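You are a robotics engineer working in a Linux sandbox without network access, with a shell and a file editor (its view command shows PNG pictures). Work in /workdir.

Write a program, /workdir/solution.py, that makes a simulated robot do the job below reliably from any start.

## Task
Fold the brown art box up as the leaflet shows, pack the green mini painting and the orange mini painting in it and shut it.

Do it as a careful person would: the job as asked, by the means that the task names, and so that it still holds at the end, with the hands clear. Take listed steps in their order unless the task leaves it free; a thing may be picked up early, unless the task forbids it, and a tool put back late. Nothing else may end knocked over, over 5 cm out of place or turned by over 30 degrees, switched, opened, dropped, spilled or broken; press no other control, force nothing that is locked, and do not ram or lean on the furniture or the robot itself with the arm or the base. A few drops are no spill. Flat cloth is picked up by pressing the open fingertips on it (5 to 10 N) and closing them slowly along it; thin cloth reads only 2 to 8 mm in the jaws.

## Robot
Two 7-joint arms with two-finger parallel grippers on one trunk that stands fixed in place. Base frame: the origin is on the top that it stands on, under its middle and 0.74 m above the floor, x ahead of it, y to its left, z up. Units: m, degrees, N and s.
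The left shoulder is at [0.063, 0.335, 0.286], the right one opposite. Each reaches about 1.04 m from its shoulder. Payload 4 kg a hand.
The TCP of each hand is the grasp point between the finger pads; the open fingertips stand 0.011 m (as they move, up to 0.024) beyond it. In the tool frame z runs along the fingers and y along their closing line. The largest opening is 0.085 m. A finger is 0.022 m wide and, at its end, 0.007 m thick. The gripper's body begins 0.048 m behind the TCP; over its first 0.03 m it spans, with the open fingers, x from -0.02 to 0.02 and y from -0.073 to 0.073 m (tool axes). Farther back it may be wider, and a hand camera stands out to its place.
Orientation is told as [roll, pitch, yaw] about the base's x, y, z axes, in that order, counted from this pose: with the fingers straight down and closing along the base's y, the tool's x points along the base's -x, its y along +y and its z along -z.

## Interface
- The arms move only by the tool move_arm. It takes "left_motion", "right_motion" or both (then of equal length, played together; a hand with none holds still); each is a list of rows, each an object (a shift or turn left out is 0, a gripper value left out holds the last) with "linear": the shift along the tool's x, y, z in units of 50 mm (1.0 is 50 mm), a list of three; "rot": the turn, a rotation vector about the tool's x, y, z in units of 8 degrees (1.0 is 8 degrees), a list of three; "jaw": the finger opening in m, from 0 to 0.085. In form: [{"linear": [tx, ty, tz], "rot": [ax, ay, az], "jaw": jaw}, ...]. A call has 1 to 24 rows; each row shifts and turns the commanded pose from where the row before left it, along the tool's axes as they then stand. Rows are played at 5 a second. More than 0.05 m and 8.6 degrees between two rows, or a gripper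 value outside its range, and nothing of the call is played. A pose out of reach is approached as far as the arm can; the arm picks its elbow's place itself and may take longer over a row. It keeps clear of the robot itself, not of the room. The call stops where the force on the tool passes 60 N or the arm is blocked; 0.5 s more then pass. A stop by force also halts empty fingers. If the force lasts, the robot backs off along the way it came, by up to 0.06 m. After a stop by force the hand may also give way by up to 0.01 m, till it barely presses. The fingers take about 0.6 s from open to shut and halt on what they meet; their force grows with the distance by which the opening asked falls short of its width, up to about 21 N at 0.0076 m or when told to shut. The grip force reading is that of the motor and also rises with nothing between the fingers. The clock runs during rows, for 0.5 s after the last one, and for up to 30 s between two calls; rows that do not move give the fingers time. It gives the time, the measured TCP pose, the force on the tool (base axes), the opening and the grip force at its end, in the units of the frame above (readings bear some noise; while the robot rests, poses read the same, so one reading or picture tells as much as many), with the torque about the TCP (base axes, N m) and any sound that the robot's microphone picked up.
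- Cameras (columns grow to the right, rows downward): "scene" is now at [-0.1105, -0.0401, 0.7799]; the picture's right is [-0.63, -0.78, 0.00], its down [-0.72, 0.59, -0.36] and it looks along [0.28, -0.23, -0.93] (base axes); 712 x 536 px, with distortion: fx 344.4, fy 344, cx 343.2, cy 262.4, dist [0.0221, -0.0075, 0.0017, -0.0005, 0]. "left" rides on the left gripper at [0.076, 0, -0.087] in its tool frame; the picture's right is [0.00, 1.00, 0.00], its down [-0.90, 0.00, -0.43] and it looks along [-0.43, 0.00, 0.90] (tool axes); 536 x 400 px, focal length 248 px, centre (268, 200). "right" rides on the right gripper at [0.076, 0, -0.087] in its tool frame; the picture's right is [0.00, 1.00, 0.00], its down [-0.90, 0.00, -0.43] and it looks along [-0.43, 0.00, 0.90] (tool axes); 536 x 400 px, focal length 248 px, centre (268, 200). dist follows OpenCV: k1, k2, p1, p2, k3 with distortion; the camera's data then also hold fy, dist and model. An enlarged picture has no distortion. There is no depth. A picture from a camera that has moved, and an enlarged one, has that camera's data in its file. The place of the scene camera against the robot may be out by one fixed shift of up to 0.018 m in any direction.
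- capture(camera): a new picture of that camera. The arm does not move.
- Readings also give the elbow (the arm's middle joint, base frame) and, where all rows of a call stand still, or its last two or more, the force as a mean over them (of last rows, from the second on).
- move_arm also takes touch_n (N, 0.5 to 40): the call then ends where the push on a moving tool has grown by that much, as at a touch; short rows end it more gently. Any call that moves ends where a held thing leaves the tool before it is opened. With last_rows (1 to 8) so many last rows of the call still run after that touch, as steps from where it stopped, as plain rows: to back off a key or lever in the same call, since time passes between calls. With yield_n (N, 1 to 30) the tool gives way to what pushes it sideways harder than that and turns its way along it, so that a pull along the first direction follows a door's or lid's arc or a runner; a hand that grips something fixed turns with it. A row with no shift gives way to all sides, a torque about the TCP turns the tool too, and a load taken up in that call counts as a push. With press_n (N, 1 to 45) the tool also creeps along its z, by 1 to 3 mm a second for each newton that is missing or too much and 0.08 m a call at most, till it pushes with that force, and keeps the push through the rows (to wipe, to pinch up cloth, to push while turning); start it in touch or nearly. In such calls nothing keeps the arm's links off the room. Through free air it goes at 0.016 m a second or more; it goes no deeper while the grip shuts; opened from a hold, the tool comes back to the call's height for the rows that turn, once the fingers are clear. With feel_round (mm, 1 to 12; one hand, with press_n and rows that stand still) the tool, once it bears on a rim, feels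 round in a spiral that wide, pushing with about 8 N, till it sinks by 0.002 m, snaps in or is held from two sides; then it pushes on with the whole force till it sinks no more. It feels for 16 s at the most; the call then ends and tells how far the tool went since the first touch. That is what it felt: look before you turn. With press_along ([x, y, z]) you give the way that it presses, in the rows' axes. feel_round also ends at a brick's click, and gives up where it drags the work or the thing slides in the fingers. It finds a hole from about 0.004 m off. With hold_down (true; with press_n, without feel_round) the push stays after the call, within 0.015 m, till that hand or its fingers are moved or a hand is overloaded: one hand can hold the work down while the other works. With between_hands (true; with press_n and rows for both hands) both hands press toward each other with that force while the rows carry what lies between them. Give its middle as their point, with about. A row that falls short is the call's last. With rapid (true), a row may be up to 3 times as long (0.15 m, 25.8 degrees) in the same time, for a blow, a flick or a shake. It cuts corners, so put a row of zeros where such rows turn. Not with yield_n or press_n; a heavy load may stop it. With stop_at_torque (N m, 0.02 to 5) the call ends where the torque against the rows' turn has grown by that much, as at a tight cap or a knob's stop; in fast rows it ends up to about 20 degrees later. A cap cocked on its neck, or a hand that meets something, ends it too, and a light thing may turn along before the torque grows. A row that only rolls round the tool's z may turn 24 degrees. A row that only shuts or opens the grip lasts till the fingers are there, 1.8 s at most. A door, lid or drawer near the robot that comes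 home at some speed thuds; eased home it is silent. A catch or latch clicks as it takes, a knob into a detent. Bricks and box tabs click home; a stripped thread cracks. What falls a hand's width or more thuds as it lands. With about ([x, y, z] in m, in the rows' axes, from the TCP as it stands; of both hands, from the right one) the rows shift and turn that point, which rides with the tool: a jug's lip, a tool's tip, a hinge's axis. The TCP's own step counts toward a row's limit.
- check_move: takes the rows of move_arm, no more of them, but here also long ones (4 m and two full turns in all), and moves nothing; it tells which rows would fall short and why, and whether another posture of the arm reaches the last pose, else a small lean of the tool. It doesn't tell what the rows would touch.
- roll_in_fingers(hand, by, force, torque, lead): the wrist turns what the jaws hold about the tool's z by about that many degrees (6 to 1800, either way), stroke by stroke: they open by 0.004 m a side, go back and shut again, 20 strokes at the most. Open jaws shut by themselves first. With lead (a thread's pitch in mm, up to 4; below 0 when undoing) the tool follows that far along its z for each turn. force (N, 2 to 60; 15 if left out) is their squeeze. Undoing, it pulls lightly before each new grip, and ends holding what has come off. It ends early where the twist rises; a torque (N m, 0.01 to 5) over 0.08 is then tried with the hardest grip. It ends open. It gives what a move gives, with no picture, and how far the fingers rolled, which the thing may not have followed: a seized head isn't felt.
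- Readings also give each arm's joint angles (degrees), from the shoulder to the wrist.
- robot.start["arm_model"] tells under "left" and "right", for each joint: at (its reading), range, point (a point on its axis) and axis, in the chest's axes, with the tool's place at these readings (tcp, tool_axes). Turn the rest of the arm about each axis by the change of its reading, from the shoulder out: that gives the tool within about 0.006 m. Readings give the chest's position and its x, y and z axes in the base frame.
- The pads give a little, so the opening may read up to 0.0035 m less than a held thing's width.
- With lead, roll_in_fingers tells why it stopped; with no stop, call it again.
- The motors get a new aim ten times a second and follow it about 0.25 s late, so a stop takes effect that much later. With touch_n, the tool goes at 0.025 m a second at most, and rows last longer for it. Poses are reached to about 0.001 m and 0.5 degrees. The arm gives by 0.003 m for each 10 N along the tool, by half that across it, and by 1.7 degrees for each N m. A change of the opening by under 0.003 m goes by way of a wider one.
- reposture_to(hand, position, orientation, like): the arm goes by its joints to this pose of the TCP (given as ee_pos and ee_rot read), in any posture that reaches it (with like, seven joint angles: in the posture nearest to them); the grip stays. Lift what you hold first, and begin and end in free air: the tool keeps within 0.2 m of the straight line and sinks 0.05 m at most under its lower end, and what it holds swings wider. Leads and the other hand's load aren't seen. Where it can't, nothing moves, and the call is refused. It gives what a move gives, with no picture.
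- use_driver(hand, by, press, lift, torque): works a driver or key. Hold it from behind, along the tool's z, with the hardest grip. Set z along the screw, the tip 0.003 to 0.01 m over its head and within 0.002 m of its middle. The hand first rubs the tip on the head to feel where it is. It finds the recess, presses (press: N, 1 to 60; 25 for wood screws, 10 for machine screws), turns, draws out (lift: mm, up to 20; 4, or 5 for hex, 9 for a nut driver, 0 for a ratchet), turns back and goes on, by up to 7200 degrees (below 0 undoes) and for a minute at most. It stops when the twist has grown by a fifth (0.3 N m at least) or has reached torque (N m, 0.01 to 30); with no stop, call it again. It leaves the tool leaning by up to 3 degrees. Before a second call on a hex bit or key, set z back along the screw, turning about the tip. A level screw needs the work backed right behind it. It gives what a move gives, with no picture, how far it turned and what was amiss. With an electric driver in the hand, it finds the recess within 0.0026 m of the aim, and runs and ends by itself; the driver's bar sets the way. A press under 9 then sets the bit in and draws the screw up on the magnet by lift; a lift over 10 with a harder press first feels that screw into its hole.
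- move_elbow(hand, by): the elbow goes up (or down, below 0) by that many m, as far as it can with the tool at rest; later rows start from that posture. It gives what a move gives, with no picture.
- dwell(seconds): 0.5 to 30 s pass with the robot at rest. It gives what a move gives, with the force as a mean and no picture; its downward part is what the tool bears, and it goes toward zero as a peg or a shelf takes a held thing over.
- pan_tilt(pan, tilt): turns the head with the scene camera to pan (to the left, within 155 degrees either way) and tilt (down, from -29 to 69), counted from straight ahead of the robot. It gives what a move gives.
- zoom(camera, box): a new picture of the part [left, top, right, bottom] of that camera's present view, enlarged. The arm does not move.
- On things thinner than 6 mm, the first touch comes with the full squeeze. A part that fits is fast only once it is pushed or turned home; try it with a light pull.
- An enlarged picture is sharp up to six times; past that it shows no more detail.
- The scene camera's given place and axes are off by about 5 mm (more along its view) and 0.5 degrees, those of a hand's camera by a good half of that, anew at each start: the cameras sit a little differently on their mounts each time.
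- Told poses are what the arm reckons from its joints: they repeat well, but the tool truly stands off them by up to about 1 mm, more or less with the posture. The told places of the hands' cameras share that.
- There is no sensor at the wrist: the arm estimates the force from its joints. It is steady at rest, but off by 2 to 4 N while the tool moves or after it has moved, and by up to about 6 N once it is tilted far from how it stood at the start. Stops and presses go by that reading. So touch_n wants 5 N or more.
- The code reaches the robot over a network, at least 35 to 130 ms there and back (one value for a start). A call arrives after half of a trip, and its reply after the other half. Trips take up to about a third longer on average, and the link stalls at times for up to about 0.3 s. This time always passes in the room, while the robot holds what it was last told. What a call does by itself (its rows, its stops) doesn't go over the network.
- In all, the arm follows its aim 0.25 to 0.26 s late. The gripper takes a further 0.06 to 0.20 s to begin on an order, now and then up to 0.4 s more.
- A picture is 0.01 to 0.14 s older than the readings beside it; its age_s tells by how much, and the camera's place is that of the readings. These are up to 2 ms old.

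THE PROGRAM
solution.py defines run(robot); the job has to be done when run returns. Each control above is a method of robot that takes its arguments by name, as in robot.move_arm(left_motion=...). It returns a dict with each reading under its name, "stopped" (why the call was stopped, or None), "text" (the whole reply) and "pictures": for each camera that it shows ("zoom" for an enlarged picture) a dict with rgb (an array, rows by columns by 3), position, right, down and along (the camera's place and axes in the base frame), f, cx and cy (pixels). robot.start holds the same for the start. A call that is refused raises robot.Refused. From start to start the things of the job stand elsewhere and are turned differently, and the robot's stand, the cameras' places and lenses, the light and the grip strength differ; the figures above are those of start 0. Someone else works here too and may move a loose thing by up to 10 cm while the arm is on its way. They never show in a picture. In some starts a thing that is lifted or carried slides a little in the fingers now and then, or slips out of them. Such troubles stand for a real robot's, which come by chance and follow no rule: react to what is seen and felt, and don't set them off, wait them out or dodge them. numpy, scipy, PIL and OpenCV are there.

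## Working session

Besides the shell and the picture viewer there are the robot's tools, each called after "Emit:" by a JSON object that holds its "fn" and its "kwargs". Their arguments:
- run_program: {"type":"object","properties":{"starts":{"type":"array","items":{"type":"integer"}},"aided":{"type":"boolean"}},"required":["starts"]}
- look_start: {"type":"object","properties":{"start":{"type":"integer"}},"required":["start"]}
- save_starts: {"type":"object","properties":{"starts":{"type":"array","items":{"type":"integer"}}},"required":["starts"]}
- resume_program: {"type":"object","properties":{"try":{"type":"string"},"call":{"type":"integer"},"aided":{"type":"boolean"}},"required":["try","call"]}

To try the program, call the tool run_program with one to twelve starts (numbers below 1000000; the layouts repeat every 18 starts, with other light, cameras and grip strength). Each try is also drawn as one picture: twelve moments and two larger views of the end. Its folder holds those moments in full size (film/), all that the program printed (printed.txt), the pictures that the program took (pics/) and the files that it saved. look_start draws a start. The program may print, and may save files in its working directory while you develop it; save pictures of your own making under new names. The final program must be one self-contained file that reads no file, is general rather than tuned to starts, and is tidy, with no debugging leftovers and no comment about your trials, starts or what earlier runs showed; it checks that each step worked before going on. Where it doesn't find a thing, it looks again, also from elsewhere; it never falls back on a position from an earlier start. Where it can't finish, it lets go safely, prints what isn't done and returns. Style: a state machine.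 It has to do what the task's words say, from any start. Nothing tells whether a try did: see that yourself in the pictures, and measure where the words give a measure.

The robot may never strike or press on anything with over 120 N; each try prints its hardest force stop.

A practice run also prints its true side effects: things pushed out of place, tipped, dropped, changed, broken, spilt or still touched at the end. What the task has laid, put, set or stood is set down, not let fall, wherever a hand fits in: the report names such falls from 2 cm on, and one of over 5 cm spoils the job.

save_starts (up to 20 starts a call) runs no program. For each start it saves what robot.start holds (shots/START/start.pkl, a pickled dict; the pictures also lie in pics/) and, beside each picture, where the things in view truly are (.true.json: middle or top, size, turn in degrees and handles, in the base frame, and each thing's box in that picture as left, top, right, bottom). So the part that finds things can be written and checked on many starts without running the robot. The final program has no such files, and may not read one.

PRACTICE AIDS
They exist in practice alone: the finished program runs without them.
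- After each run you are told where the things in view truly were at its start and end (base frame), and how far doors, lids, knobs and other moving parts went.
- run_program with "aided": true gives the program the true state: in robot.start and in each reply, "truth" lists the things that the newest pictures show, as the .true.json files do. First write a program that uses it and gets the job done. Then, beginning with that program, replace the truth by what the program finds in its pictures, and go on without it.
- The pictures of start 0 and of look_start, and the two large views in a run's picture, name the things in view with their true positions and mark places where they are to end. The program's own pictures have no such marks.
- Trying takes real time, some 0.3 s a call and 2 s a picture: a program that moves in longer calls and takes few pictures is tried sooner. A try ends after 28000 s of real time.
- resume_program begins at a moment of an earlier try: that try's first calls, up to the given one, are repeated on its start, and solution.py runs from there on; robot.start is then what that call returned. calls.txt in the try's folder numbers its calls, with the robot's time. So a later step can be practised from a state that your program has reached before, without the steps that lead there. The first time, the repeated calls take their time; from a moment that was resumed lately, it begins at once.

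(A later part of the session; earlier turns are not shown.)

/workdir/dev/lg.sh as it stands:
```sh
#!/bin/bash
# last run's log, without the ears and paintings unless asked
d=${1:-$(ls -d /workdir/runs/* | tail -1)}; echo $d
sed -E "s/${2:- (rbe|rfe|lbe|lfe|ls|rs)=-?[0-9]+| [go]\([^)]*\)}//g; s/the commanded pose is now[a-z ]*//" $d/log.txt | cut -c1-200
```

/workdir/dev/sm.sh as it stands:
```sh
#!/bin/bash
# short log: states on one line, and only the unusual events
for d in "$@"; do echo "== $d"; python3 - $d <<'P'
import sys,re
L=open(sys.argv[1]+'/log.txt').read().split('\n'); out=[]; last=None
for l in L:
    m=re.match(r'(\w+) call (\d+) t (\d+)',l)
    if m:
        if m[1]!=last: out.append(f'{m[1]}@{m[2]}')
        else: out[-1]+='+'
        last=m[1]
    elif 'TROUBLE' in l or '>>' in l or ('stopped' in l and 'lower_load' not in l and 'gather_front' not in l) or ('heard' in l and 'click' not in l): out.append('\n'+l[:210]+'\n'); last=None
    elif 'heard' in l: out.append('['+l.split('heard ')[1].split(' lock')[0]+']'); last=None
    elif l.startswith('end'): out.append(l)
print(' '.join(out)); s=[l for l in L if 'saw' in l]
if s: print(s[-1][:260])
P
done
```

Emit:
{"fn": "run_program", "kwargs": {"starts": [19,21,22,23,24,25,27,28], "aided": true}}

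```text
start 19: the program ran to its end; ended at 123 s after 61 calls; force stops 0; side effects: none; picture: runs/051_start19/film.png
truly, at the start (base frame, m): brown art box middle [0.227, -0.098, 0.002], turned 101.0 degrees; green mini painting middle [0.326, -0.299, 0.008], turned -102.0 degrees; brown art box inside top [0.225, -0.098, 0.003], turned 101.0 degrees; orange mini painting middle [0.331, 0.083, 0.008], turned -117.0 degrees; brown art box inner wall middle [0.362, -0.071, 0.002], turned to 0.0 degrees (shut 90.0, open 0.0); brown art box right front ear middle [0.296, 0.016, 0.002], turned to -0.0 degrees (shut 90.0, open 0.0); brown art box wall top middle [0.338, -0.076, 0.002], turned to -0.0 degrees (shut 90.0, open 0.0); brown art box front wall middle [0.313, -0.081, 0.002], turned to -0.0 degrees (shut 90.0, open 0.0); brown art box right side middle [0.208, -0.001, 0.002], turned to 0.0 degrees (shut 90.0, open 0.0); brown art box left front ear middle [0.334, -0.177, 0.002], turned to -0.0 degrees (shut 90.0, open 0.0); brown art box left side middle [0.246, -0.194, 0.002], turned to 0.0 degrees (shut 90.0, open 0.0); brown art box right back ear middle [0.122, -0.019, 0.002], turned to 0.0 degrees (shut 90.0, open 0.0); brown art box back wall middle [0.14, -0.115, 0.002], turned to -0.0 degrees (shut 90.0, open 0.0); brown art box left back ear middle [0.16, -0.211, 0.002], turned to 0.0 degrees (shut 90.0, open 0.0); brown art box right lid wing middle [0.039, -0.045, 0.002], turned to 0.0 degrees (shut 90.0, open 0.0); brown art box lid middle [0.059, -0.131, 0.002], turned to -0.0 degrees (shut 90.0, open 0.0)
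truly, at the end (base frame, m): brown art box middle [0.227, -0.098, 0.002], turned 101.0 degrees; green mini painting middle [0.326, -0.299, 0.008], turned -102.0 degrees; brown art box inside top [0.225, -0.098, 0.003], turned 101.0 degrees; orange mini painting middle [0.331, 0.098, 0.008], turned -117.0 degrees; brown art box right side middle [0.208, -0.001, 0.002], turned to 0.0 degrees (shut 90.0, open 0.0); brown art box front wall middle [0.313, -0.081, 0.002], turned to -0.0 degrees (shut 90.0, open 0.0); brown art box right front ear middle [0.296, 0.016, 0.002], turned to -0.0 degrees (shut 90.0, open 0.0); brown art box wall top middle [0.338, -0.076, 0.002], turned to -0.0 degrees (shut 90.0, open 0.0); brown art box back wall middle [0.14, -0.115, 0.002], turned to -0.0 degrees (shut 90.0, open 0.0); brown art box inner wall middle [0.362, -0.071, 0.002], turned to 0.0 degrees (shut 90.0, open 0.0); brown art box right back ear middle [0.122, -0.019, 0.002], turned to 0.0 degrees (shut 90.0, open 0.0); brown art box left side middle [0.246, -0.194, 0.002], turned to 0.0 degrees (shut 90.0, open 0.0); brown art box left front ear middle [0.334, -0.177, 0.002], turned to -0.0 degrees (shut 90.0, open 0.0); brown art box left back ear middle [0.16, -0.211, 0.002], turned to 0.0 degrees (shut 90.0, open 0.0); brown art box lid middle [0.059, -0.131, 0.002], turned to -0.0 degrees (shut 90.0, open 0.0); brown art box right lid wing middle [0.039, -0.045, 0.002], turned to 0.0 degrees (shut 90.0, open 0.0)
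truly, parts that move: brown art box inner wall turns from 90 (shut) to 0 (open) degrees: 0 at the start, 0 to 0 on the way, 0 at the end; brown art box right front ear turns from 90 (shut) to 0 (open) degrees: -0 at the start, -0 to -0 on the way, -0 at the end; brown art box wall top turns from 90 (shut) to 0 (open) degrees: -0 at the start, -0 to -0 on the way, -0 at the end; brown art box front wall turns from 90 (shut) to 0 (open) degrees: -0 at the start, -0 to -0 on the way, -0 at the end; brown art box right side turns from 90 (shut) to 0 (open) degrees: 0 at the start, 0 to 0 on the way, 0 at the end; brown art box left front ear turns from 90 (shut) to 0 (open) degrees: -0 at the start, -0 to -0 on the way, -0 at the end; brown art box left side turns from 90 (shut) to 0 (open) degrees: 0 at the start, 0 to 0 on the way, 0 at the end; brown art box right back ear turns from 90 (shut) to 0 (open) degrees: 0 at the start, 0 to 0 on the way, 0 at the end
Trouble in place_blank: a move stopped: out of reach
Trouble in place_blank: a move stopped: out of reach
Trouble in place_blank: a move stopped: out of reach
Trouble in place_blank: a move stopped: out of reach
stopped at None

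start 21: the program ran to its end; ended at 789 s after 406 calls; force stops 0; side effects: none; picture: runs/051_start21/film.png
truly, at the start (base frame, m): brown art box middle [0.228, -0.137, 0.002], turned 85.0 degrees; green mini painting middle [0.314, -0.329, 0.008], turned -119.0 degrees; brown art box inside top [0.227, -0.137, 0.003], turned 85.0 degrees; orange mini painting middle [0.178, 0.131, 0.008], turned -37.0 degrees; brown art box right front ear middle [0.327, -0.047, 0.002], turned to -0.0 degrees (shut 90.0, open 0.0); brown art box inner wall middle [0.365, -0.149, 0.002], turned to 0.0 degrees (shut 90.0, open 0.0); brown art box wall top middle [0.341, -0.147, 0.002], turned to -0.0 degrees (shut 90.0, open 0.0); brown art box front wall middle [0.316, -0.145, 0.002], turned to -0.0 degrees (shut 90.0, open 0.0); brown art box right side middle [0.237, -0.039, 0.002], turned to 0.0 degrees (shut 90.0, open 0.0); brown art box right back ear middle [0.15, -0.032, 0.002], turned to 0.0 degrees (shut 90.0, open 0.0); brown art box left front ear middle [0.309, -0.243, 0.002], turned to -0.0 degrees (shut 90.0, open 0.0); brown art box back wall middle [0.14, -0.129, 0.002], turned to -0.0 degrees (shut 90.0, open 0.0); brown art box left side middle [0.22, -0.235, 0.002], turned to 0.0 degrees (shut 90.0, open 0.0); brown art box right lid wing middle [0.063, -0.034, 0.002], turned to 0.0 degrees (shut 90.0, open 0.0); brown art box left back ear middle [0.132, -0.227, 0.002], turned to 0.0 degrees (shut 90.0, open 0.0); brown art box lid middle [0.058, -0.122, 0.002], turned to -0.0 degrees (shut 90.0, open 0.0)
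truly, at the end (base frame, m): brown art box middle [0.297, -0.044, 0.002], turned 90.0 degrees; green mini painting middle [0.292, -0.086, 0.011], turned -88.0 degrees; brown art box inside top [0.295, -0.044, 0.003], turned 90.0 degrees; yellow t-shirt middle [0.244, 0.363, 0.022], its own corners (two of the hem, then the upper outer ends) [[0.294, 0.386, 0.003], [0.24, 0.357, 0.002], [0.212, 0.425, 0.001], [0.288, 0.248, 0.002]], the middle of its top edge [0.199, 0.328, 0.002], 22% lying open; brown art box right side middle [0.296, 0.033, 0.023], turned to 89.0 degrees (shut 90.0, open 0.0); brown art box right lid wing middle [0.293, 0.028, 0.028], turned to 90.3 degrees (shut 90.0, open 0.0); brown art box right front ear middle [0.36, 0.006, 0.023], turned to 89.5 degrees (shut 90.0, open 0.0)
truly, parts that move: brown art box right front ear turns from 90 (shut) to 0 (open) degrees: -0 at the start, -48 to 153.2 on the way, 89.5 at the end; brown art box inner wall turns from 90 (shut) to 0 (open) degrees: 0 at the start, 0 to 109.3 on the way, 97.1 at the end; brown art box wall top turns from 90 (shut) to 0 (open) degrees: -0 at the start, -0 to 98.5 on the way, 81.8 at the end; brown art box front wall turns from 90 (shut) to 0 (open) degrees: -0 at the start, -0 to 90.7 on the way, 89.4 at the end; brown art box right side turns from 90 (shut) to 0 (open) degrees: 0 at the start, 0 to 151.5 on the way, 89 at the end; brown art box right back ear turns from 90 (shut) to 0 (open) degrees: 0 at the start, -47.9 to 153.6 on the way, 89.5 at the end; brown art box left front ear turns from 90 (shut) to 0 (open) degrees: -0 at the start, -43.7 to 150.7 on the way, 89.5 at the end; brown art box back wall turns from 90 (shut) to 0 (open) degrees: -0 at the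 start, -0.3 to 90.6 on the way, 89 at the end
Trouble in calibrate_left: the left camera did not find the box
Trouble in pack: something lies where the green painting should go
The box is folded, packed and shut.

start 22: the program ran to its end; ended at 820 s after 404 calls; force stops 0; side effects: none; picture: runs/051_start22/film.png
truly, at the start (base frame, m): brown art box middle [0.243, -0.319, 0.002], turned 72.0 degrees; green mini painting middle [0.038, -0.551, 0.008], turned -78.0 degrees; brown art box inside top [0.242, -0.319, 0.003], turned 72.0 degrees; orange mini painting middle [0.253, -0.12, 0.008], turned -68.0 degrees; brown art box inner wall middle [0.375, -0.361, 0.002], turned to 0.0 degrees (shut 90.0, open 0.0); brown art box left front ear middle [0.299, -0.44, 0.002], turned to -0.0 degrees (shut 90.0, open 0.0); brown art box wall top middle [0.351, -0.354, 0.002], turned to -0.0 degrees (shut 90.0, open 0.0); brown art box front wall middle [0.327, -0.346, 0.002], turned to -0.0 degrees (shut 90.0, open 0.0); brown art box right front ear middle [0.359, -0.254, 0.002], turned to -0.0 degrees (shut 90.0, open 0.0); brown art box left side middle [0.213, -0.413, 0.002], turned to 0.0 degrees (shut 90.0, open 0.0); brown art box right side middle [0.274, -0.226, 0.002], turned to 0.0 degrees (shut 90.0, open 0.0)
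truly, at the end (base frame, m): brown art box middle [0.314, -0.111, 0.002], turned 90.0 degrees; brown art box inside top [0.312, -0.111, 0.003], turned 90.0 degrees; yellow t-shirt middle [0.244, 0.163, 0.022], its own corners (two of the hem, then the upper outer ends) [[0.294, 0.186, 0.003], [0.24, 0.157, 0.002], [0.212, 0.225, 0.001], [0.288, 0.048, 0.002]], the middle of its top edge [0.199, 0.128, 0.002], 22% lying open
truly, parts that move: brown art box inner wall turns from 90 (shut) to 0 (open) degrees: 0 at the start, 0 to 110 on the way, 93.9 at the end; brown art box left front ear turns from 90 (shut) to 0 (open) degrees: -0 at the start, -45.6 to 159.7 on the way, 89.5 at the end; brown art box wall top turns from 90 (shut) to 0 (open) degrees: -0 at the start, -0 to 98.8 on the way, 85.1 at the end; brown art box front wall turns from 90 (shut) to 0 (open) degrees: -0 at the start, -0 to 90.8 on the way, 89.3 at the end; brown art box right front ear turns from 90 (shut) to 0 (open) degrees: -0 at the start, -45.9 to 153.4 on the way, 89.5 at the end; brown art box left side turns from 90 (shut) to 0 (open) degrees: 0 at the start, -0.1 to 150.9 on the way, 89 at the end; brown art box right side turns from 90 (shut) to 0 (open) degrees: 0 at the start, 0 to 151 on the way, 89 at the end; brown art box back wall turns from 90 (shut) to 0 (open) degrees: -0 at the start, -0.2 to 90.6 on the way, 89 at the end
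The box is folded, packed and shut.

start 23: the program ran to its end; ended at 803 s after 396 calls; force stops 0; side effects: none; picture: runs/051_start23/film.png
truly, at the start (base frame, m): brown art box middle [0.187, -0.149, 0.002], turned 110.0 degrees; green mini painting middle [0.21, -0.361, 0.008], turned 3.0 degrees; brown art box inside top [0.185, -0.15, 0.003], turned 110.0 degrees; orange mini painting middle [0.17, 0.14, 0.008], turned 63.0 degrees; brown art box inner wall middle [0.316, -0.103, 0.002], turned to 0.0 degrees (shut 90.0, open 0.0); brown art box left front ear middle [0.305, -0.211, 0.002], turned to -0.0 degrees (shut 90.0, open 0.0); brown art box wall top middle [0.293, -0.111, 0.002], turned to -0.0 degrees (shut 90.0, open 0.0); brown art box left side middle [0.22, -0.242, 0.002], turned to 0.0 degrees (shut 90.0, open 0.0); brown art box front wall middle [0.27, -0.119, 0.002], turned to -0.0 degrees (shut 90.0, open 0.0); brown art box right front ear middle [0.239, -0.026, 0.002], turned to -0.0 degrees (shut 90.0, open 0.0); brown art box left back ear middle [0.137, -0.271, 0.002], turned to 0.0 degrees (shut 90.0, open 0.0)
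truly, at the end (base frame, m): brown art box middle [0.312, -0.113, 0.002], turned 90.0 degrees; brown art box inside top [0.311, -0.113, 0.003], turned 90.0 degrees; orange mini painting middle [0.311, -0.08, 0.011], turned 90.0 degrees; yellow t-shirt middle [0.244, 0.313, 0.022], its own corners (two of the hem, then the upper outer ends) [[0.294, 0.336, 0.003], [0.24, 0.307, 0.002], [0.212, 0.375, 0.001], [0.288, 0.198, 0.002]], the middle of its top edge [0.199, 0.278, 0.002], 22% lying open
truly, parts that move: brown art box inner wall turns from 90 (shut) to 0 (open) degrees: 0 at the start, 0 to 110.1 on the way, 95 at the end; brown art box left front ear turns from 90 (shut) to 0 (open) degrees: -0 at the start, -49 to 158.2 on the way, 89.5 at the end; brown art box wall top turns from 90 (shut) to 0 (open) degrees: -0 at the start, -0 to 98.9 on the way, 84 at the end; brown art box left side turns from 90 (shut) to 0 (open) degrees: 0 at the start, 0 to 151.8 on the way, 89.1 at the end; brown art box front wall turns from 90 (shut) to 0 (open) degrees: -0 at the start, -0 to 90.8 on the way, 89.3 at the end; brown art box right front ear turns from 90 (shut) to 0 (open) degrees: -0 at the start, -41.3 to 153.9 on the way, 89.5 at the end; brown art box left back ear turns from 90 (shut) to 0 (open) degrees: 0 at the start, -49 to 159.5 on the way, 91 at the end; brown art box right side turns from 90 (shut) to 0 (open) degrees: 0 at the start, 0 to 149.8 on the way, 89.1 at the end
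Trouble in pack: a move stopped: stopped in row 8 (left hand): the held thing left the tool; the commanded pose is now the measured one
The box is folded, packed and shut.

start 24: the program ran to its end; ended at 764 s after 388 calls; force stops 0; side effects: none; picture: runs/051_start24/film.png
truly, at the start (base frame, m): brown art box middle [0.21, -0.123, 0.002], turned 104.0 degrees; green mini painting middle [0.31, -0.312, 0.008], turned -113.0 degrees; brown art box inside top [0.209, -0.123, 0.003], turned 104.0 degrees; orange mini painting middle [0.134, 0.146, 0.008], turned -142.0 degrees; brown art box inner wall middle [0.344, -0.089, 0.002], turned to 0.0 degrees (shut 90.0, open 0.0); brown art box wall top middle [0.32, -0.095, 0.002], turned to -0.0 degrees (shut 90.0, open 0.0); brown art box right front ear middle [0.274, -0.006, 0.002], turned to -0.0 degrees (shut 90.0, open 0.0); brown art box front wall middle [0.296, -0.101, 0.002], turned to -0.0 degrees (shut 90.0, open 0.0); brown art box left front ear middle [0.322, -0.196, 0.002], turned to -0.0 degrees (shut 90.0, open 0.0); brown art box right side middle [0.186, -0.028, 0.002], turned to 0.0 degrees (shut 90.0, open 0.0); brown art box left side middle [0.234, -0.218, 0.002], turned to 0.0 degrees (shut 90.0, open 0.0); brown art box right back ear middle [0.102, -0.049, 0.002], turned to 0.0 degrees (shut 90.0, open 0.0); brown art box back wall middle [0.125, -0.144, 0.002], turned to -0.0 degrees (shut 90.0, open 0.0); brown art box left back ear middle [0.149, -0.239, 0.002], turned to 0.0 degrees (shut 90.0, open 0.0); brown art box lid middle [0.044, -0.165, 0.002], turned to -0.0 degrees (shut 90.0, open 0.0); brown art box right lid wing middle [0.02, -0.08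, 0.002], turned to 0.0 degrees (shut 90.0, open 0.0)
truly, at the end (base frame, m): brown art box middle [0.315, -0.115, 0.002], turned 91.0 degrees; green mini painting middle [0.312, -0.158, 0.011], turned -88.0 degrees; brown art box inside top [0.313, -0.115, 0.003], turned 91.0 degrees; yellow t-shirt middle [0.244, 0.363, 0.022], its own corners (two of the hem, then the upper outer ends) [[0.294, 0.386, 0.003], [0.24, 0.357, 0.002], [0.212, 0.425, 0.001], [0.288, 0.248, 0.002]], the middle of its top edge [0.199, 0.328, 0.002], 22% lying open
truly, parts that move: brown art box inner wall turns from 90 (shut) to 0 (open) degrees: 0 at the start, 0 to 110.9 on the way, 94.7 at the end; brown art box wall top turns from 90 (shut) to 0 (open) degrees: -0 at the start, -0 to 98.5 on the way, 84.3 at the end; brown art box right front ear turns from 90 (shut) to 0 (open) degrees: -0 at the start, -40.9 to 155.3 on the way, 89.5 at the end; brown art box front wall turns from 90 (shut) to 0 (open) degrees: -0 at the start, -0 to 90.8 on the way, 89.3 at the end; brown art box left front ear turns from 90 (shut) to 0 (open) degrees: -0 at the start, -36.8 to 152.5 on the way, 89.5 at the end; brown art box right side turns from 90 (shut) to 0 (open) degrees: 0 at the start, 0 to 149.7 on the way, 89 at the end; brown art box left side turns from 90 (shut) to 0 (open) degrees: 0 at the start, 0 to 148.7 on the way, 89 at the end; brown art box right back ear turns from 90 (shut) to 0 (open) degrees: 0 at the start, -40.8 to 152.1 on the way, 89.5 at the end
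Trouble in pack: a finger met something at the orange painting
The box is folded, packed and shut.

start 25: the program ran to its end; ended at 104 s after 50 calls; force stops 0; side effects: none; picture: runs/051_start25/film.png
truly, at the start (base frame, m): brown art box middle [0.237, -0.118, 0.002], turned 84.0 degrees; green mini painting middle [0.279, -0.331, 0.008], turned 67.0 degrees; brown art box inside top [0.236, -0.118, 0.003], turned 84.0 degrees; orange mini painting middle [0.221, 0.133, 0.008], turned 131.0 degrees; brown art box left front ear middle [0.318, -0.225, 0.002], turned to -0.0 degrees (shut 90.0, open 0.0); brown art box right front ear middle [0.337, -0.03, 0.002], turned to -0.0 degrees (shut 90.0, open 0.0); brown art box left side middle [0.228, -0.216, 0.002], turned to 0.0 degrees (shut 90.0, open 0.0); brown art box inner wall middle [0.374, -0.132, 0.002], turned to 0.0 degrees (shut 90.0, open 0.0); brown art box wall top middle [0.35, -0.129, 0.002], turned to -0.0 degrees (shut 90.0, open 0.0); brown art box front wall middle [0.325, -0.127, 0.002], turned to -0.0 degrees (shut 90.0, open 0.0); brown art box right side middle [0.247, -0.021, 0.002], turned to 0.0 degrees (shut 90.0, open 0.0); brown art box left back ear middle [0.141, -0.207, 0.002], turned to 0.0 degrees (shut 90.0, open 0.0)
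truly, at the end (base frame, m): brown art box middle [0.237, -0.1, 0.002], turned 90.0 degrees; green mini painting middle [0.279, -0.331, 0.008], turned 67.0 degrees; brown art box inside top [0.235, -0.1, 0.003], turned 90.0 degrees; orange mini painting middle [0.221, 0.133, 0.008], turned 131.0 degrees; brown art box front wall middle [0.325, -0.101, 0.002], turned to 0.0 degrees (shut 90.0, open 0.0); brown art box right side middle [0.238, -0.002, 0.002], turned to -0.0 degrees (shut 90.0, open 0.0); brown art box back wall middle [0.149, -0.099, 0.002], turned to -0.0 degrees (shut 90.0, open 0.0); brown art box left side middle [0.236, -0.198, 0.002], turned to -0.0 degrees (shut 90.0, open 0.0); brown art box wall top middle [0.35, -0.101, 0.002], turned to -0.0 degrees (shut 90.0, open 0.0); brown art box right front ear middle [0.328, -0.003, 0.002], turned to 0.0 degrees (shut 90.0, open 0.0); brown art box right back ear middle [0.15, -0.001, 0.002], turned to 0.0 degrees (shut 90.0, open 0.0); brown art box inner wall middle [0.375, -0.101, 0.002], turned to -0.0 degrees (shut 90.0, open 0.0); brown art box left front ear middle [0.327, -0.199, 0.002], turned to 0.0 degrees (shut 90.0, open 0.0); brown art box left back ear middle [0.149, -0.197, 0.002], turned to 0.0 degrees (shut 90.0, open 0.0); brown art box lid middle [0.066, -0.099, 0.002], turned to 0.0 degrees (shut 90.0, open 0.0); brown art box right lid wing middle [0.064, -0.011, 0.002], turned to 0.0 degrees (shut 90.0, open 0.0)
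truly, parts that move: brown art box left front ear turns from 90 (shut) to 0 (open) degrees: -0 at the start, -0 to -0 on the way, 0 at the end; brown art box right front ear turns from 90 (shut) to 0 (open) degrees: -0 at the start, -0 to -0 on the way, 0 at the end; brown art box left side turns from 90 (shut) to 0 (open) degrees: 0 at the start, 0 to 0 on the way, -0 at the end; brown art box inner wall turns from 90 (shut) to 0 (open) degrees: 0 at the start, 0 to 0 on the way, -0 at the end; brown art box wall top turns from 90 (shut) to 0 (open) degrees: -0 at the start, -0 to -0 on the way, -0 at the end; brown art box front wall turns from 90 (shut) to 0 (open) degrees: -0 at the start, -0 to -0 on the way, 0 at the end; brown art box right side turns from 90 (shut) to 0 (open) degrees: 0 at the start, 0 to 0 on the way, -0 at the end; brown art box left back ear turns from 90 (shut) to 0 (open) degrees: 0 at the start, 0 to 0 on the way, 0 at the end
Trouble in place_blank: a move stopped: out of reach
Trouble in place_blank: a move stopped: out of reach
Trouble in place_blank: a move stopped: out of reach
Trouble in place_blank: a move stopped: out of reach
stopped at None

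start 27: the program ran to its end; ended at 836 s after 421 calls; force stops 0; side effects: none; picture: runs/051_start27/film.png
truly, at the start (base frame, m): brown art box middle [0.291, -0.361, 0.002], turned 62.0 degrees; green mini painting middle [0.15, -0.565, 0.008], turned 8.0 degrees; brown art box inside top [0.289, -0.36, 0.003], turned 62.0 degrees; orange mini painting middle [0.303, -0.125, 0.008], turned 18.0 degrees; brown art box right front ear middle [0.417, -0.317, 0.002], turned to -0.0 degrees (shut 90.0, open 0.0); brown art box right side middle [0.337, -0.274, 0.002], turned to 0.0 degrees (shut 90.0, open 0.0); yellow t-shirt middle [0.294, 0.113, 0.022], its own corners (two of the hem, then the upper outer ends) [[0.344, 0.136, 0.003], [0.29, 0.107, 0.002], [0.262, 0.175, 0.001], [0.338, -0.002, 0.002]], the middle of its top edge [0.249, 0.078, 0.002], 22% lying open; brown art box right back ear middle [0.26, -0.233, 0.002], turned to 0.0 degrees (shut 90.0, open 0.0); brown art box wall top middle [0.39, -0.414, 0.002], turned to -0.0 degrees (shut 90.0, open 0.0); brown art box inner wall middle [0.412, -0.426, 0.002], turned to 0.0 degrees (shut 90.0, open 0.0); brown art box front wall middle [0.368, -0.402, 0.002], turned to -0.0 degrees (shut 90.0, open 0.0)
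truly, at the end (base frame, m): brown art box middle [0.362, -0.116, 0.002], turned 90.0 degrees; green mini painting middle [0.359, -0.154, 0.011], turned 90.0 degrees; brown art box inside top [0.36, -0.116, 0.003], turned 90.0 degrees; orange mini painting middle [0.359, -0.084, 0.011], turned 89.0 degrees; yellow t-shirt middle [0.294, 0.113, 0.022], its own corners (two of the hem, then the upper outer ends) [[0.344, 0.136, 0.003], [0.29, 0.107, 0.002], [0.262, 0.175, 0.001], [0.338, -0.002, 0.002]], the middle of its top edge [0.249, 0.078, 0.002], 22% lying open; brown art box left side middle [0.362, -0.192, 0.023], turned to 89.2 degrees (shut 90.0, open 0.0); brown art box left lid wing middle [0.357, -0.187, 0.028], turned to 90.3 degrees (shut 90.0, open 0.0)
truly, parts that move: brown art box right front ear turns from 90 (shut) to 0 (open) degrees: -0 at the start, -30 to 156 on the way, 89.5 at the end; brown art box right side turns from 90 (shut) to 0 (open) degrees: 0 at the start, 0 to 147.1 on the way, 89.2 at the end; brown art box right back ear turns from 90 (shut) to 0 (open) degrees: 0 at the start, -29.9 to 153.9 on the way, 89.3 at the end; brown art box wall top turns from 90 (shut) to 0 (open) degrees: -0 at the start, -0 to 98.7 on the way, 83 at the end; brown art box inner wall turns from 90 (shut) to 0 (open) degrees: 0 at the start, 0 to 112.9 on the way, 96 at the end; brown art box front wall turns from 90 (shut) to 0 (open) degrees: -0 at the start, -0 to 90.9 on the way, 89.3 at the end; brown art box left front ear turns from 90 (shut) to 0 (open) degrees: -0 at the start, -37 to 155.3 on the way, 89.5 at the end; brown art box left side turns from 90 (shut) to 0 (open) degrees: 0 at the start, 0 to 148.8 on the way, 89.2 at the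 end
The box is folded, packed and shut.

start 28: the program ran to its end; ended at 753 s after 373 calls; force stops 0; side effects: none; picture: runs/051_start28/film.png
truly, at the start (base frame, m): brown art box middle [0.206, -0.118, 0.002], turned 89.0 degrees; green mini painting middle [0.229, -0.307, 0.008], turned 177.0 degrees; brown art box inside top [0.204, -0.118, 0.003], turned 89.0 degrees; orange mini painting middle [0.141, 0.145, 0.008], turned 171.0 degrees; brown art box right front ear middle [0.298, -0.022, 0.002], turned to -0.0 degrees (shut 90.0, open 0.0); brown art box inner wall middle [0.344, -0.121, 0.002], turned to 0.0 degrees (shut 90.0, open 0.0); brown art box wall top middle [0.319, -0.12, 0.002], turned to -0.0 degrees (shut 90.0, open 0.0); brown art box front wall middle [0.294, -0.12, 0.002], turned to -0.0 degrees (shut 90.0, open 0.0); brown art box right side middle [0.208, -0.02, 0.002], turned to 0.0 degrees (shut 90.0, open 0.0); brown art box left front ear middle [0.295, -0.218, 0.002], turned to -0.0 degrees (shut 90.0, open 0.0); brown art box left side middle [0.204, -0.216, 0.002], turned to 0.0 degrees (shut 90.0, open 0.0); brown art box right back ear middle [0.12, -0.019, 0.002], turned to 0.0 degrees (shut 90.0, open 0.0); brown art box back wall middle [0.118, -0.116, 0.002], turned to -0.0 degrees (shut 90.0, open 0.0); brown art box left back ear middle [0.117, -0.214, 0.002], turned to 0.0 degrees (shut 90.0, open 0.0); brown art box right lid wing middle [0.034, -0.027, 0.002], turned to 0.0 degrees (shut 90.0, open 0.0); brown art box lid middle [0.035, -0.115, 0.002], turned to -0.0 degrees (shut 90.0, open 0.0)
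truly, at the end (base frame, m): brown art box middle [0.313, -0.118, 0.002], turned 90.0 degrees; green mini painting middle [0.309, -0.155, 0.011], turned -88.0 degrees; brown art box inside top [0.311, -0.118, 0.003], turned 90.0 degrees; yellow t-shirt middle [0.244, 0.363, 0.022], its own corners (two of the hem, then the upper outer ends) [[0.294, 0.386, 0.003], [0.24, 0.357, 0.002], [0.212, 0.425, 0.001], [0.288, 0.248, 0.002]], the middle of its top edge [0.199, 0.328, 0.002], 22% lying open; brown art box left side middle [0.313, -0.195, 0.023], turned to 89.0 degrees (shut 90.0, open 0.0)
truly, parts that move: brown art box right front ear turns from 90 (shut) to 0 (open) degrees: -0 at the start, -47.3 to 154.9 on the way, 89.5 at the end; brown art box inner wall turns from 90 (shut) to 0 (open) degrees: 0 at the start, 0 to 112.9 on the way, 95.7 at the end; brown art box wall top turns from 90 (shut) to 0 (open) degrees: -0 at the start, -0 to 98.9 on the way, 83.3 at the end; brown art box front wall turns from 90 (shut) to 0 (open) degrees: -0 at the start, -0 to 90.7 on the way, 89.3 at the end; brown art box right side turns from 90 (shut) to 0 (open) degrees: 0 at the start, 0 to 151.4 on the way, 89 at the end; brown art box left front ear turns from 90 (shut) to 0 (open) degrees: -0 at the start, -52.5 to 155.7 on the way, 89.5 at the end; brown art box left side turns from 90 (shut) to 0 (open) degrees: 0 at the start, 0 to 152.7 on the way, 89 at the end; brown art box right back ear turns from 90 (shut) to 0 (open) degrees: 0 at the start, -47.2 to 150.1 on the way, 89.5 at the end
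The box is folded, packed and shut.
```

```bash
cd /workdir; dev/sm.sh runs/051_* | grep -v "^ $" | grep -v "force on the tool changed" | cut -c1-330
```

```text
== runs/051_start19
survey@0 place_blank@8+ 
   >> ['right hand out of reach, approached as far as the arm can: row 4 (row 4: joint 1 at its end (1 is at the shoulder); short by 0.015 m and 7.0 degrees)'] place_blank:1264>swing:1547>swing:774>travel:237
   TROUBLE Trouble('a move stopped: out of reach')
 place_blank@33 
   >> ['right hand out of reach, approached as far as the arm can: row 4 (row 4: joint 1 at its end (1 is at the shoulder); short by 0.016 m and 7.0 degrees)'] place_blank:1264>swing:1547>swing:774>travel:237
   TROUBLE Trouble('a move stopped: out of reach')
 place_blank@41 
   >> ['right hand out of reach, approached as far as the arm can: row 4 (row 4: joint 1 at its end (1 is at the shoulder); short by 0.016 m and 7.0 degrees)'] place_blank:1264>swing:1547>swing:774>travel:237
   TROUBLE Trouble('a move stopped: out of reach')
 place_blank@50 
   >> ['right hand out of reach, approached as far as the arm can: row 4 (row 4: joint 1 at its end (1 is at the shoulder); short by 0.014 m and 6.0 degrees)'] place_blank:1264>swing:1547>swing:774>travel:237
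   TROUBLE Trouble('a move stopped: out of reach')
 place_blank@58 
   >> ['right hand out of reach, approached as far as the arm can: row 4 (row 4: joint 1 at its end (1 is at the shoulder); short by 0.015 m and 7.0 degrees)'] place_blank:1264>swing:1547>swing:774>travel:237
   TROUBLE Trouble('a move stopped: out of reach')
 end t 123
   saw 225.9,-98.8,11.1 | true  box 227,-98,11 t0 g(326,-299,8,-12,t0) o(331,98,8,-27,t0)
== runs/051_start21
survey@0 place_blank@8++++++ calibrate_left@48 
   TROUBLE Trouble('the left camera did not find the box')
 calibrate_left@58 raise_sides@67++++ tuck_ears@109++++ lock_front@145+ [click, click] lock_front@199 move_forward@204+ crease_lid@214++++++ move_inward@275 raise_back@277+ move_back@300+ pack@311 
   TROUBLE Trouble('something lies where the green painting should go')
 pack@334+++ shut@379 check_shut@399 end t 788
   saw 297.5,-43.8,0.7 lid=87 | true bw=89 fw=89 iw=97 rlw=88 rs=89 l=91 lf=88 lbe=90 lfe=90 llw=90 ls=89 wt=82 box 297,-44,0 t0 g(292,-86,11,2,t0) o(296,-13,11,0,t0)
== runs/051_start22
survey@0 place_blank@8++++++ calibrate_left@58 raise_sides@70++++ tuck_ears@108 
   stopped stopped in row 3 (right hand): the held thing left the tool; the commanded pose is now the tuck_ears:1314>fold_ears:832
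   stopped stopped in row 3 (right hand): the held thing left the tool; the commanded pose is now the tuck_ears:1314>fold_ears:832
 tuck_ears@124+++ lock_front@147+ [click, click] lock_front@201 move_forward@205+ crease_lid@218++++++ move_inward@276 raise_back@278+ move_back@305+ pack@317++++ shut@378 check_shut@398 end t 820
   saw 314.6,-108.6,0.1 lid=87 | true bw=89 fw=89 iw=94 rlw=91 l=91 lf=89 lbe=89 lfe=90 llw=91 ls=89 wt=85 box 314,-111,0 t0 g(309,-154,11,-1,t0) o(310,-80,11,0,t0)
== runs/051_start23
survey@0 place_blank@8++++++ calibrate_left@48 raise_sides@60++++ tuck_ears@100++++ lock_front@137+ [click, click] lock_front@189 move_forward@193+ crease_lid@204++++++ move_inward@262 raise_back@264+ move_back@288+ pack@300++ 
   stopped stopped in row 8 (left hand): the held thing left the tool; the commanded pose is now the  pack:1405>carry:1544>carry:1109
   TROUBLE Trouble('a move stopped: stopped in row 8 (left hand): the held thing left the tool; the commanded pose is now the measured one')
 pack@342++ shut@369 check_shut@389 end t 802
   saw 312.3,-111.5,-0.0 lid=87 | true bw=89 fw=89 iw=95 rfe=90 rlw=90 l=91 lf=89 lbe=90 lfe=90 llw=91 ls=89 wt=84 box 312,-113,0 t0 g(310,-152,11,1,t0) o(311,-80,11,0,t0)
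== runs/051_start24
survey@0 place_blank@8++++++ calibrate_left@48 raise_sides@57++++ tuck_ears@95++++ lock_front@131+ [click, click] lock_front@185 move_forward@190+ crease_lid@200++++++ move_inward@260 raise_back@262+ move_back@284+ pack@294++ 
   TROUBLE Trouble('a finger met something at the orange painting')
 pack@335++ shut@361 check_shut@381 end t 764
   saw 316.5,-114.0,0.6 lid=87 | true bw=89 fw=89 iw=95 rfe=90 rlw=90 l=91 lf=89 lbe=90 lfe=90 llw=91 ls=89 wt=84 box 315,-115,1 t0 g(312,-158,11,2,t0) o(311,-85,11,0,t0)
== runs/051_start25
survey@0 place_blank@8+ 
   >> ['right hand out of reach, approached as far as the arm can: row 3 (row 3: joint 1, 7 at its end (1 is at the shoulder); short by 0.012 m and 0.0 degrees)'] place_blank:1268>drag:1546>drag:760>travel:237
   TROUBLE Trouble('a move stopped: out of reach')
 place_blank@23 
   >> ['right hand out of reach, approached as far as the arm can: row 3 (row 3: joint 1, 7 at its end (1 is at the shoulder); short by 0.012 m and 0.0 degrees)'] place_blank:1268>drag:1546>drag:760>travel:237
   TROUBLE Trouble('a move stopped: out of reach')
 place_blank@31 
   >> ['right hand out of reach, approached as far as the arm can: row 3 (row 3: joint 1, 7 at its end (1 is at the shoulder); short by 0.013 m and 0.0 degrees)'] place_blank:1268>drag:1546>drag:760>travel:237
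   TROUBLE Trouble('a move stopped: out of reach')
 place_blank@39 
   >> ['right hand out of reach, approached as far as the arm can: row 3 (row 3: joint 1, 7 at its end (1 is at the shoulder); short by 0.012 m and 0.0 degrees)'] place_blank:1268>drag:1546>drag:760>travel:237
   TROUBLE Trouble('a move stopped: out of reach')
 place_blank@47 
   >> ['right hand out of reach, approached as far as the arm can: row 3 (row 3: joint 1, 7 at its end (1 is at the shoulder); short by 0.012 m and 0.0 degrees)'] place_blank:1268>drag:1546>drag:760>travel:237
   TROUBLE Trouble('a move stopped: out of reach')
 end t 104
   saw 238.4,-99.1,-0.3 | true  box 237,-100,0 t0 g(279,-331,8,-23,t0) o(221,133,8,41,t0)
== runs/051_start27
survey@0 place_blank@11+++++++ calibrate_left@67 raise_sides@78++++ tuck_ears@117++++ lock_front@154+ [click, click] lock_front@209 move_forward@213+ crease_lid@226++++++ move_inward@288+ raise_back@300+ move_back@321+ pack@332++++ shut@395 check_shut@415 end t 836
   saw 360.9,-117.4,-0.6 lid=87 | true bw=87 fw=89 iw=96 rbe=90 rfe=90 rlw=90 rs=89 l=93 lf=86 llw=90 wt=83 box 362,-116,0 t0 g(359,-154,11,0,t0) o(359,-84,11,-1,t0)
== runs/051_start28
survey@0 place_blank@8+++ calibrate_left@28 raise_sides@37++++ tuck_ears@75 
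   stopped stopped in row 19 (right hand): the held thing left the tool; the commanded pose is now th tuck_ears:1314>fold_ears:830
 tuck_ears@91+ 
   stopped stopped in row 19 (left hand): the held thing left the tool; the commanded pose is now the tuck_ears:1314>fold_ears:830
 tuck_ears@110+ lock_front@114+ [click, click] lock_front@168 move_forward@172+ crease_lid@182+++++++ move_inward@256 raise_back@258+ move_back@283+ pack@293++++ shut@347 check_shut@367 end t 753
   saw 312.7,-115.2,0.3 lid=87 | true bw=90 fw=89 iw=96 rfe=90 rlw=89 l=91 lf=89 lbe=90 lfe=90 llw=92 ls=89 wt=83 box 313,-118,0 t0 g(309,-155,11,2,t0) o(309,-144,27,0,t0)
```

```bash
cd /workdir; dev/lg.sh runs/051_start28 | cut -c1-210 | sed -n '/crease_lid call/,$p' | grep -v "^[a-z_]* call"; echo; dev/lg.sh runs/051_start21 | cut -c1-230 | sed -n '1,/raise_sides/p;/^pack/,$p' | grep -v "^[a-z_]* call"; for s in 19 25; do dev/lg.sh runs/051_start$s | cut -c1-260 | head -12; grep -v let_go runs/051_start$s/moves.txt | sed -n '14,20p' | cut -c1-200; done
```

```text
   saw 371.9,-118.6,0.0 flap=0 | true wt=83 box 372,-119,0 t0
   saw 374.0,-118.1,0.0 flap=60 | true lf=59 wt=83 box 374,-119,0 t0
   saw 374.1,-117.7,0.2 left wing=63 | true lf=59 wt=83 box 374,-119,0 t0
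   saw 372.5,-117.3,1.3 left wing=95 | true rlw=1 lf=59 llw=92 wt=83 box 373,-120,1 t0
   saw 373.4,-120.2,0.8 right wing=31 | true rlw=1 lf=59 llw=92 wt=83 box 373,-120,1 t0
   carry green Grip(hand='right', turn=90, camera=0, lean=30) (231.0, -305.2) mm, -93.0 degrees -> (230.0, -338.0) mm, -93.0 degrees | true iw=96 rlw=1 lf=59 llw=92 wt=83 box 373,-120,1 t0
   stopped stopped in row 10 (right hand): the force on the tool changed by as much as was asked; the crease_lid:1361>overbend:1294>make_room:1204>park:1214>carry:1544>carry:1111>lower_load:1094
   saw 373.5,-120.1,0.7 right wing=33 | true iw=96 rlw=1 lf=59 llw=92 wt=83 box 373,-120,1 t0
   saw 373.3,-119.5,0.6 right wing=91 | true rlw=89 lf=59 llw=92 wt=83 box 373,-120,1 t0
   saw 373.6,-120.0,0.4 | true fw=89 iw=96 rlw=89 llw=92 wt=83 box 373,-120,1 t0
   saw 373.2,-119.3,1.0 back wall=0 | true fw=89 iw=96 rlw=89 wt=83 box 373,-120,1 t0
   saw 377.8,-118.0,0.9 back wall=40 | true bw=43 fw=89 iw=96 rlw=89 lf=59 llw=92 wt=83 box 377,-118,0 t0
   saw 377.8,-115.5,0.6 | true bw=43 fw=89 iw=96 rlw=89 lf=59 llw=92 wt=83 box 377,-118,0 t0
   saw 312.9,-114.9,0.3 | true bw=42 fw=89 iw=96 rlw=89 lf=59 llw=92 wt=83 box 313,-117,0 t0
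   saw 313.1,-114.9,0.2 | true fw=89 iw=96 rlw=89 lf=59 llw=92 wt=83 box 313,-117,0 t0
   carry green Grip(hand='left', turn=0, camera=0, lean=0) (227.0, -337.8) mm, -93.0 degrees -> (310.2, -143.9) mm, 0.2 degrees | true bw=42 fw=89 iw=96 rlw=89 lf=59 llw=92 wt=83 box 313,-117,0 t0
   stopped stopped in row 8 (left hand): the force on the tool changed by as much as was asked; the c pack:1405>carry:1544>carry:1111>lower_load:1094
   saw 313.1,-114.7,0.3 | true fw=89 iw=96 rlw=89 lf=59 llw=92 wt=83 box 313,-117,0 t0
   nudge [ -6. -30.] -6.0
   saw 313.0,-114.5,0.2 | true fw=89 iw=96 rlw=89 lf=59 llw=92 wt=83 box 313,-117,0 t0
   nudge [ -5. -39.] -5.0
   saw 313.3,-114.5,0.3 | true fw=89 iw=96 rlw=89 lf=59 llw=92 wt=83 box 313,-117,0 t0
   carry orange Grip(hand='right', turn=0, camera=0, lean=0) (141.6, 145.4) mm, 82.0 degrees -> (309.4, -142.5) mm, 0.3 degrees | true bw=42 iw=96 rlw=89 lf=59 llw=92 wt=83 box 313,-117,0 t0
   stopped stopped in row 11 (right hand): the force on the tool changed by as much as was asked; the pack:1405>carry:1544>carry:1111>lower_load:1094
   saw 313.0,-114.6,0.3 | true fw=89 iw=96 rlw=89 lf=59 llw=92 wt=83 box 313,-117,0 t0
   saw 312.9,-114.5,0.3 | true fw=89 iw=96 rlw=89 lf=59 llw=92 wt=83 box 313,-117,0 t0
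   saw 312.7,-115.2,0.3 lid=87 | true bw=90 fw=89 iw=96 rlw=89 l=91 lf=89 llw=92 wt=83 box 313,-118,0 t0
end t 753

runs/051_start21
   edges 405.0 -410.0 {'tray': (327.0, -115.0) mm, 0.0 degrees, 'lid': (370.0, -120.0) mm, 0.0 degrees, 'back': (370.0, -115.0) mm, 0.0 degrees, 'pack': (312.0, -115.0) mm, 0.0 degrees} {'green': (312
   saw 229.6,-138.7,-4.8 | true  box 228,-137,-5 t0
   drag [24.2  1.9]
   saw 241.9,-137.7,-4.6 | true  box 241,-136,-5 t0
   drag [21.1  1.8]
   saw 257.1,-136.3,-4.4 | true  box 256,-134,-5 t0
   swing 4.4
   saw 256.5,-122.8,-0.3 | true  box 255,-121,-1 t0
   drag [70.5  7.8]
   saw 306.0,-118.6,0.3 | true box 305,-117,0 t0
   drag [21.   3.6]
   saw 318.7,-116.1,0.5 | true box 318,-115,0 t0
   drag [8.3 1.1]
   saw 321.6,-116.0,0.4 | true box 321,-114,0 t0
   TROUBLE Trouble('the left camera did not find the box')
   saw 322.4,-116.1,0.4 | true box 321,-114,0 t0
   bias [ 0.8 -2.2  0. ] [-0.7 -3.  -6.7  0.  -0.1 -0. ]
   saw 312.1,-118.9,0.4 | true fw=89 iw=97 rlw=88 lf=58 llw=90 wt=82 box 311,-116,0 t0
   carry green Grip(hand='right', turn=0, camera=0, lean=0) (314.2, -330.1) mm, -29.0 degrees -> (309.3, -147.9) mm, 0.4 degrees | true bw=42 fw=89 iw=97 rlw=88 lf=58 wt=82 box 311,-116,0 t0
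   stopped stopped in row 2 (right hand): the force on the tool changed by as much as was asked; the  pack:1405>carry:1544>carry:1111>lower_load:1092
   stopped stopped in row 8 (right hand): the force on the tool changed by as much as was asked; the  pack:1405>carry:1544>carry:1114>lower_load:1094
   TROUBLE Trouble('something lies where the green painting should go')
   saw 296.2,-45.8,0.6 | true bw=42 fw=89 iw=97 rlw=88 lf=58 llw=90 wt=82 box 296,-43,0 t0
   carry green Grip(hand='right', turn=0, camera=0, lean=0) (315.1, -330.5) mm, -28.0 degrees -> (293.5, -74.8) mm, 0.6 degrees | true bw=42 fw=89 iw=97 rlw=88 lf=58 wt=82 box 296,-43,0 t0
   stopped stopped in row 10 (right hand): the force on the tool changed by as much as was asked; the pack:1405>carry:1544>carry:1111>lower_load:1094
   saw 296.6,-46.3,0.3 | true fw=89 iw=97 rlw=88 lf=58 llw=90 wt=82 box 296,-44,0 t0
   nudge [ -5. -31.] -5.0
   saw 296.8,-43.8,0.4 | true fw=89 iw=97 rlw=88 lf=58 llw=90 wt=82 box 296,-44,0 t0
   carry orange Grip(hand='right', turn=0, camera=0, lean=0) (178.0, 128.0) mm, 53.0 degrees -> (293.6, -13.8) mm, 0.4 degrees | true bw=42 iw=97 rlw=88 lf=58 llw=90 wt=82 box 296,-44,0 t0
   stopped stopped in row 11 (right hand): the force on the tool changed by as much as was asked; the pack:1405>carry:1544>carry:1111>lower_load:1094
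   saw 296.4,-43.8,0.4 | true fw=89 iw=97 rlw=88 lf=58 llw=90 wt=82 box 296,-44,0 t0
   saw 296.5,-43.9,0.6 | true fw=89 iw=97 rlw=88 lf=58 llw=90 wt=82 box 296,-44,0 t0
   saw 297.5,-43.8,0.7 lid=87 | true bw=89 fw=89 iw=97 rlw=88 l=91 lf=88 llw=90 wt=82 box 297,-44,0 t0
end t 788
runs/051_start19
survey call 0 t 0
   edges 406.0 -410.0 {'tray': (328.0, -115.0) mm, 0.0 degrees, 'lid': (371.0, -120.0) mm, 0.0 degrees, 'back': (371.0, -115.0) mm, 0.0 degrees, 'pack': (313.0, -115.0) mm, 0.0 degrees} {'green': (323
place_blank call 8 t 15
   saw 226.3,-99.1,11.1 | true  box 227,-98,11 t0
   carry orange Grip(hand='left', turn=0, camera=0, lean=0) (330.7, 85.0) mm, -26.0 degrees -> (330.0, 98.0) mm, -27.0 degrees | true  box 227,-98,11 t0
   stopped stopped in row 11 (left hand): the force on the tool changed by as much as was asked; the  place_blank:1261>make_room:1204>park:1214>carry:1544>carry:1111>lower_load:1094
place_blank call 25 t 49
   saw 226.0,-99.1,11.1 | true  box 227,-98,11 t0
   swing -11.1
   >> ['right hand out of reach, approached as far as the arm can: row 4 (row 4: joint 1 at its end (1 is at the shoulder); short by 0.015 m and 7.0 degrees)'] place_blank:1264>swing:1547>swing:774>tr
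   TROUBLE Trouble('a move stopped: out of reach')
23 45 place_blank:1261>make_room:1204>park:1214>carry:1544>carry:1119 | l [330.   96.9  41.7] F[ 0.  -2.4 -0.1] w58.0 | r [ 420.6 -559.   260.9] F[-0.8 -1.8  0.1] w85.2
24 46 place_blank:1261>make_room:1204>park:1214>carry:1544>carry:1120 | l [329.8  97.6  92.4] F[ 1.  -0.8 -1.1] w58.0 | r [ 420.6 -559.   260.9] F[-1.  -1.9  0. ] w85.2
25 49 place_blank:1261>make_room:1204>park:1215>rest:622>travel:237 | l [399.9 379.8 260.8] F[ 0.9 -1.9 -1.7] w85.2 | r [ 420.7 -558.9  260.9] F[-1.  -1.8  0.3] w85.2
26 53 place_blank:1246>inspect:1541>inspect:659>look_down:618>travel:237 | l [400.1 379.3 260.5] F[-1.  -0.9  0. ] w85.2 | r [223.4 -89.6 230.7] F[-0.5 -1.6  0. ] w85.2
28 57 place_blank:1264>swing:1547>swing:774>travel:237 | l [400.1 379.3 260.6] F[ 1.  -1.3 -0.4] w85.2 | r [239.  -58.5 190.5] F[-0.1 -1.   0.1] w0.0
34 70 place_blank:1246>inspect:1541>inspect:659>look_down:618>travel:237 | l [400.1 379.3 260.6] F[-0.6 -1.6 -0.1] w85.2 | r [224.1 -88.8 230.1] F[ 0.  -1.1  0. ] w85.2
36 74 place_blank:1264>swing:1547>swing:774>travel:237 | l [400.1 379.3 260.6] F[ 0.7 -1.3 -0.3] w85.2 | r [239.2 -58.3 189.8] F[-0.3 -0.2 -0.4] w0.0
runs/051_start25
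survey call 0 t 0
   edges 408.0 -408.0 {'tray': (330.0, -115.0) mm, 0.0 degrees, 'lid': (373.0, -120.0) mm, 0.0 degrees, 'back': (373.0, -115.0) mm, 0.0 degrees, 'pack': (315.0, -115.0) mm, 0.0 degrees} {'green': (280
place_blank call 8 t 14
   saw 239.4,-118.2,-5.4 | true  box 237,-118,-6 t0
   swing 5.4
place_blank call 15 t 33
   saw 239.2,-99.7,-0.2 | true  box 237,-100,0 t0
   drag [ 90.8 -15.3]
   >> ['right hand out of reach, approached as far as the arm can: row 3 (row 3: joint 1, 7 at its end (1 is at the shoulder); short by 0.012 m and 0.0 degrees)'] place_blank:1268>drag:1546>drag:760>t
   TROUBLE Trouble('a move stopped: out of reach')
place_blank call 23 t 48
32 68 place_blank:1246>inspect:1541>inspect:659>look_down:618>travel:237 | l [399.8 380.1 261.7] F[-0.9  0.9  1.3] w85.1 | r [238.2 -88.4 230.5] F[-0.7 -0.7 -1. ] w84.8
34 72 place_blank:1268>drag:1546>drag:760>travel:237 | l [399.8 380.1 261.7] F[-1.6  1.6  0.6] w85.1 | r [244.5 -94.2 140.4] F[-1.5 -0.9 -2.3] w0.0
40 85 place_blank:1246>inspect:1541>inspect:659>look_down:618>travel:237 | l [399.7 380.1 261.8] F[-1.7  0.5  0.8] w85.1 | r [238.7 -89.3 230.2] F[ 0.  -0.1 -2. ] w84.8
42 88 place_blank:1268>drag:1546>drag:760>travel:237 | l [399.8 380.1 261.8] F[-1.3 -0.5  0.6] w85.1 | r [244.7 -94.4 139.5] F[ 1.2 -0.4 -2.4] w0.0
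48 101 place_blank:1246>inspect:1541>inspect:659>look_down:618>travel:237 | l [399.8 380.1 261.8] F[-1.3 -1.9  0.4] w85.1 | r [239.5 -88.7 231.3] F[-1.1  0.4 -2.5] w85.1
50 104 place_blank:1268>drag:1546>drag:760>travel:237 | l [399.8 380.1 261.7] F[-1.2 -1.   0.6] w85.1 | r [243.8 -92.8 140.8] F[ 1.1  1.3 -2.8] w0.0
```

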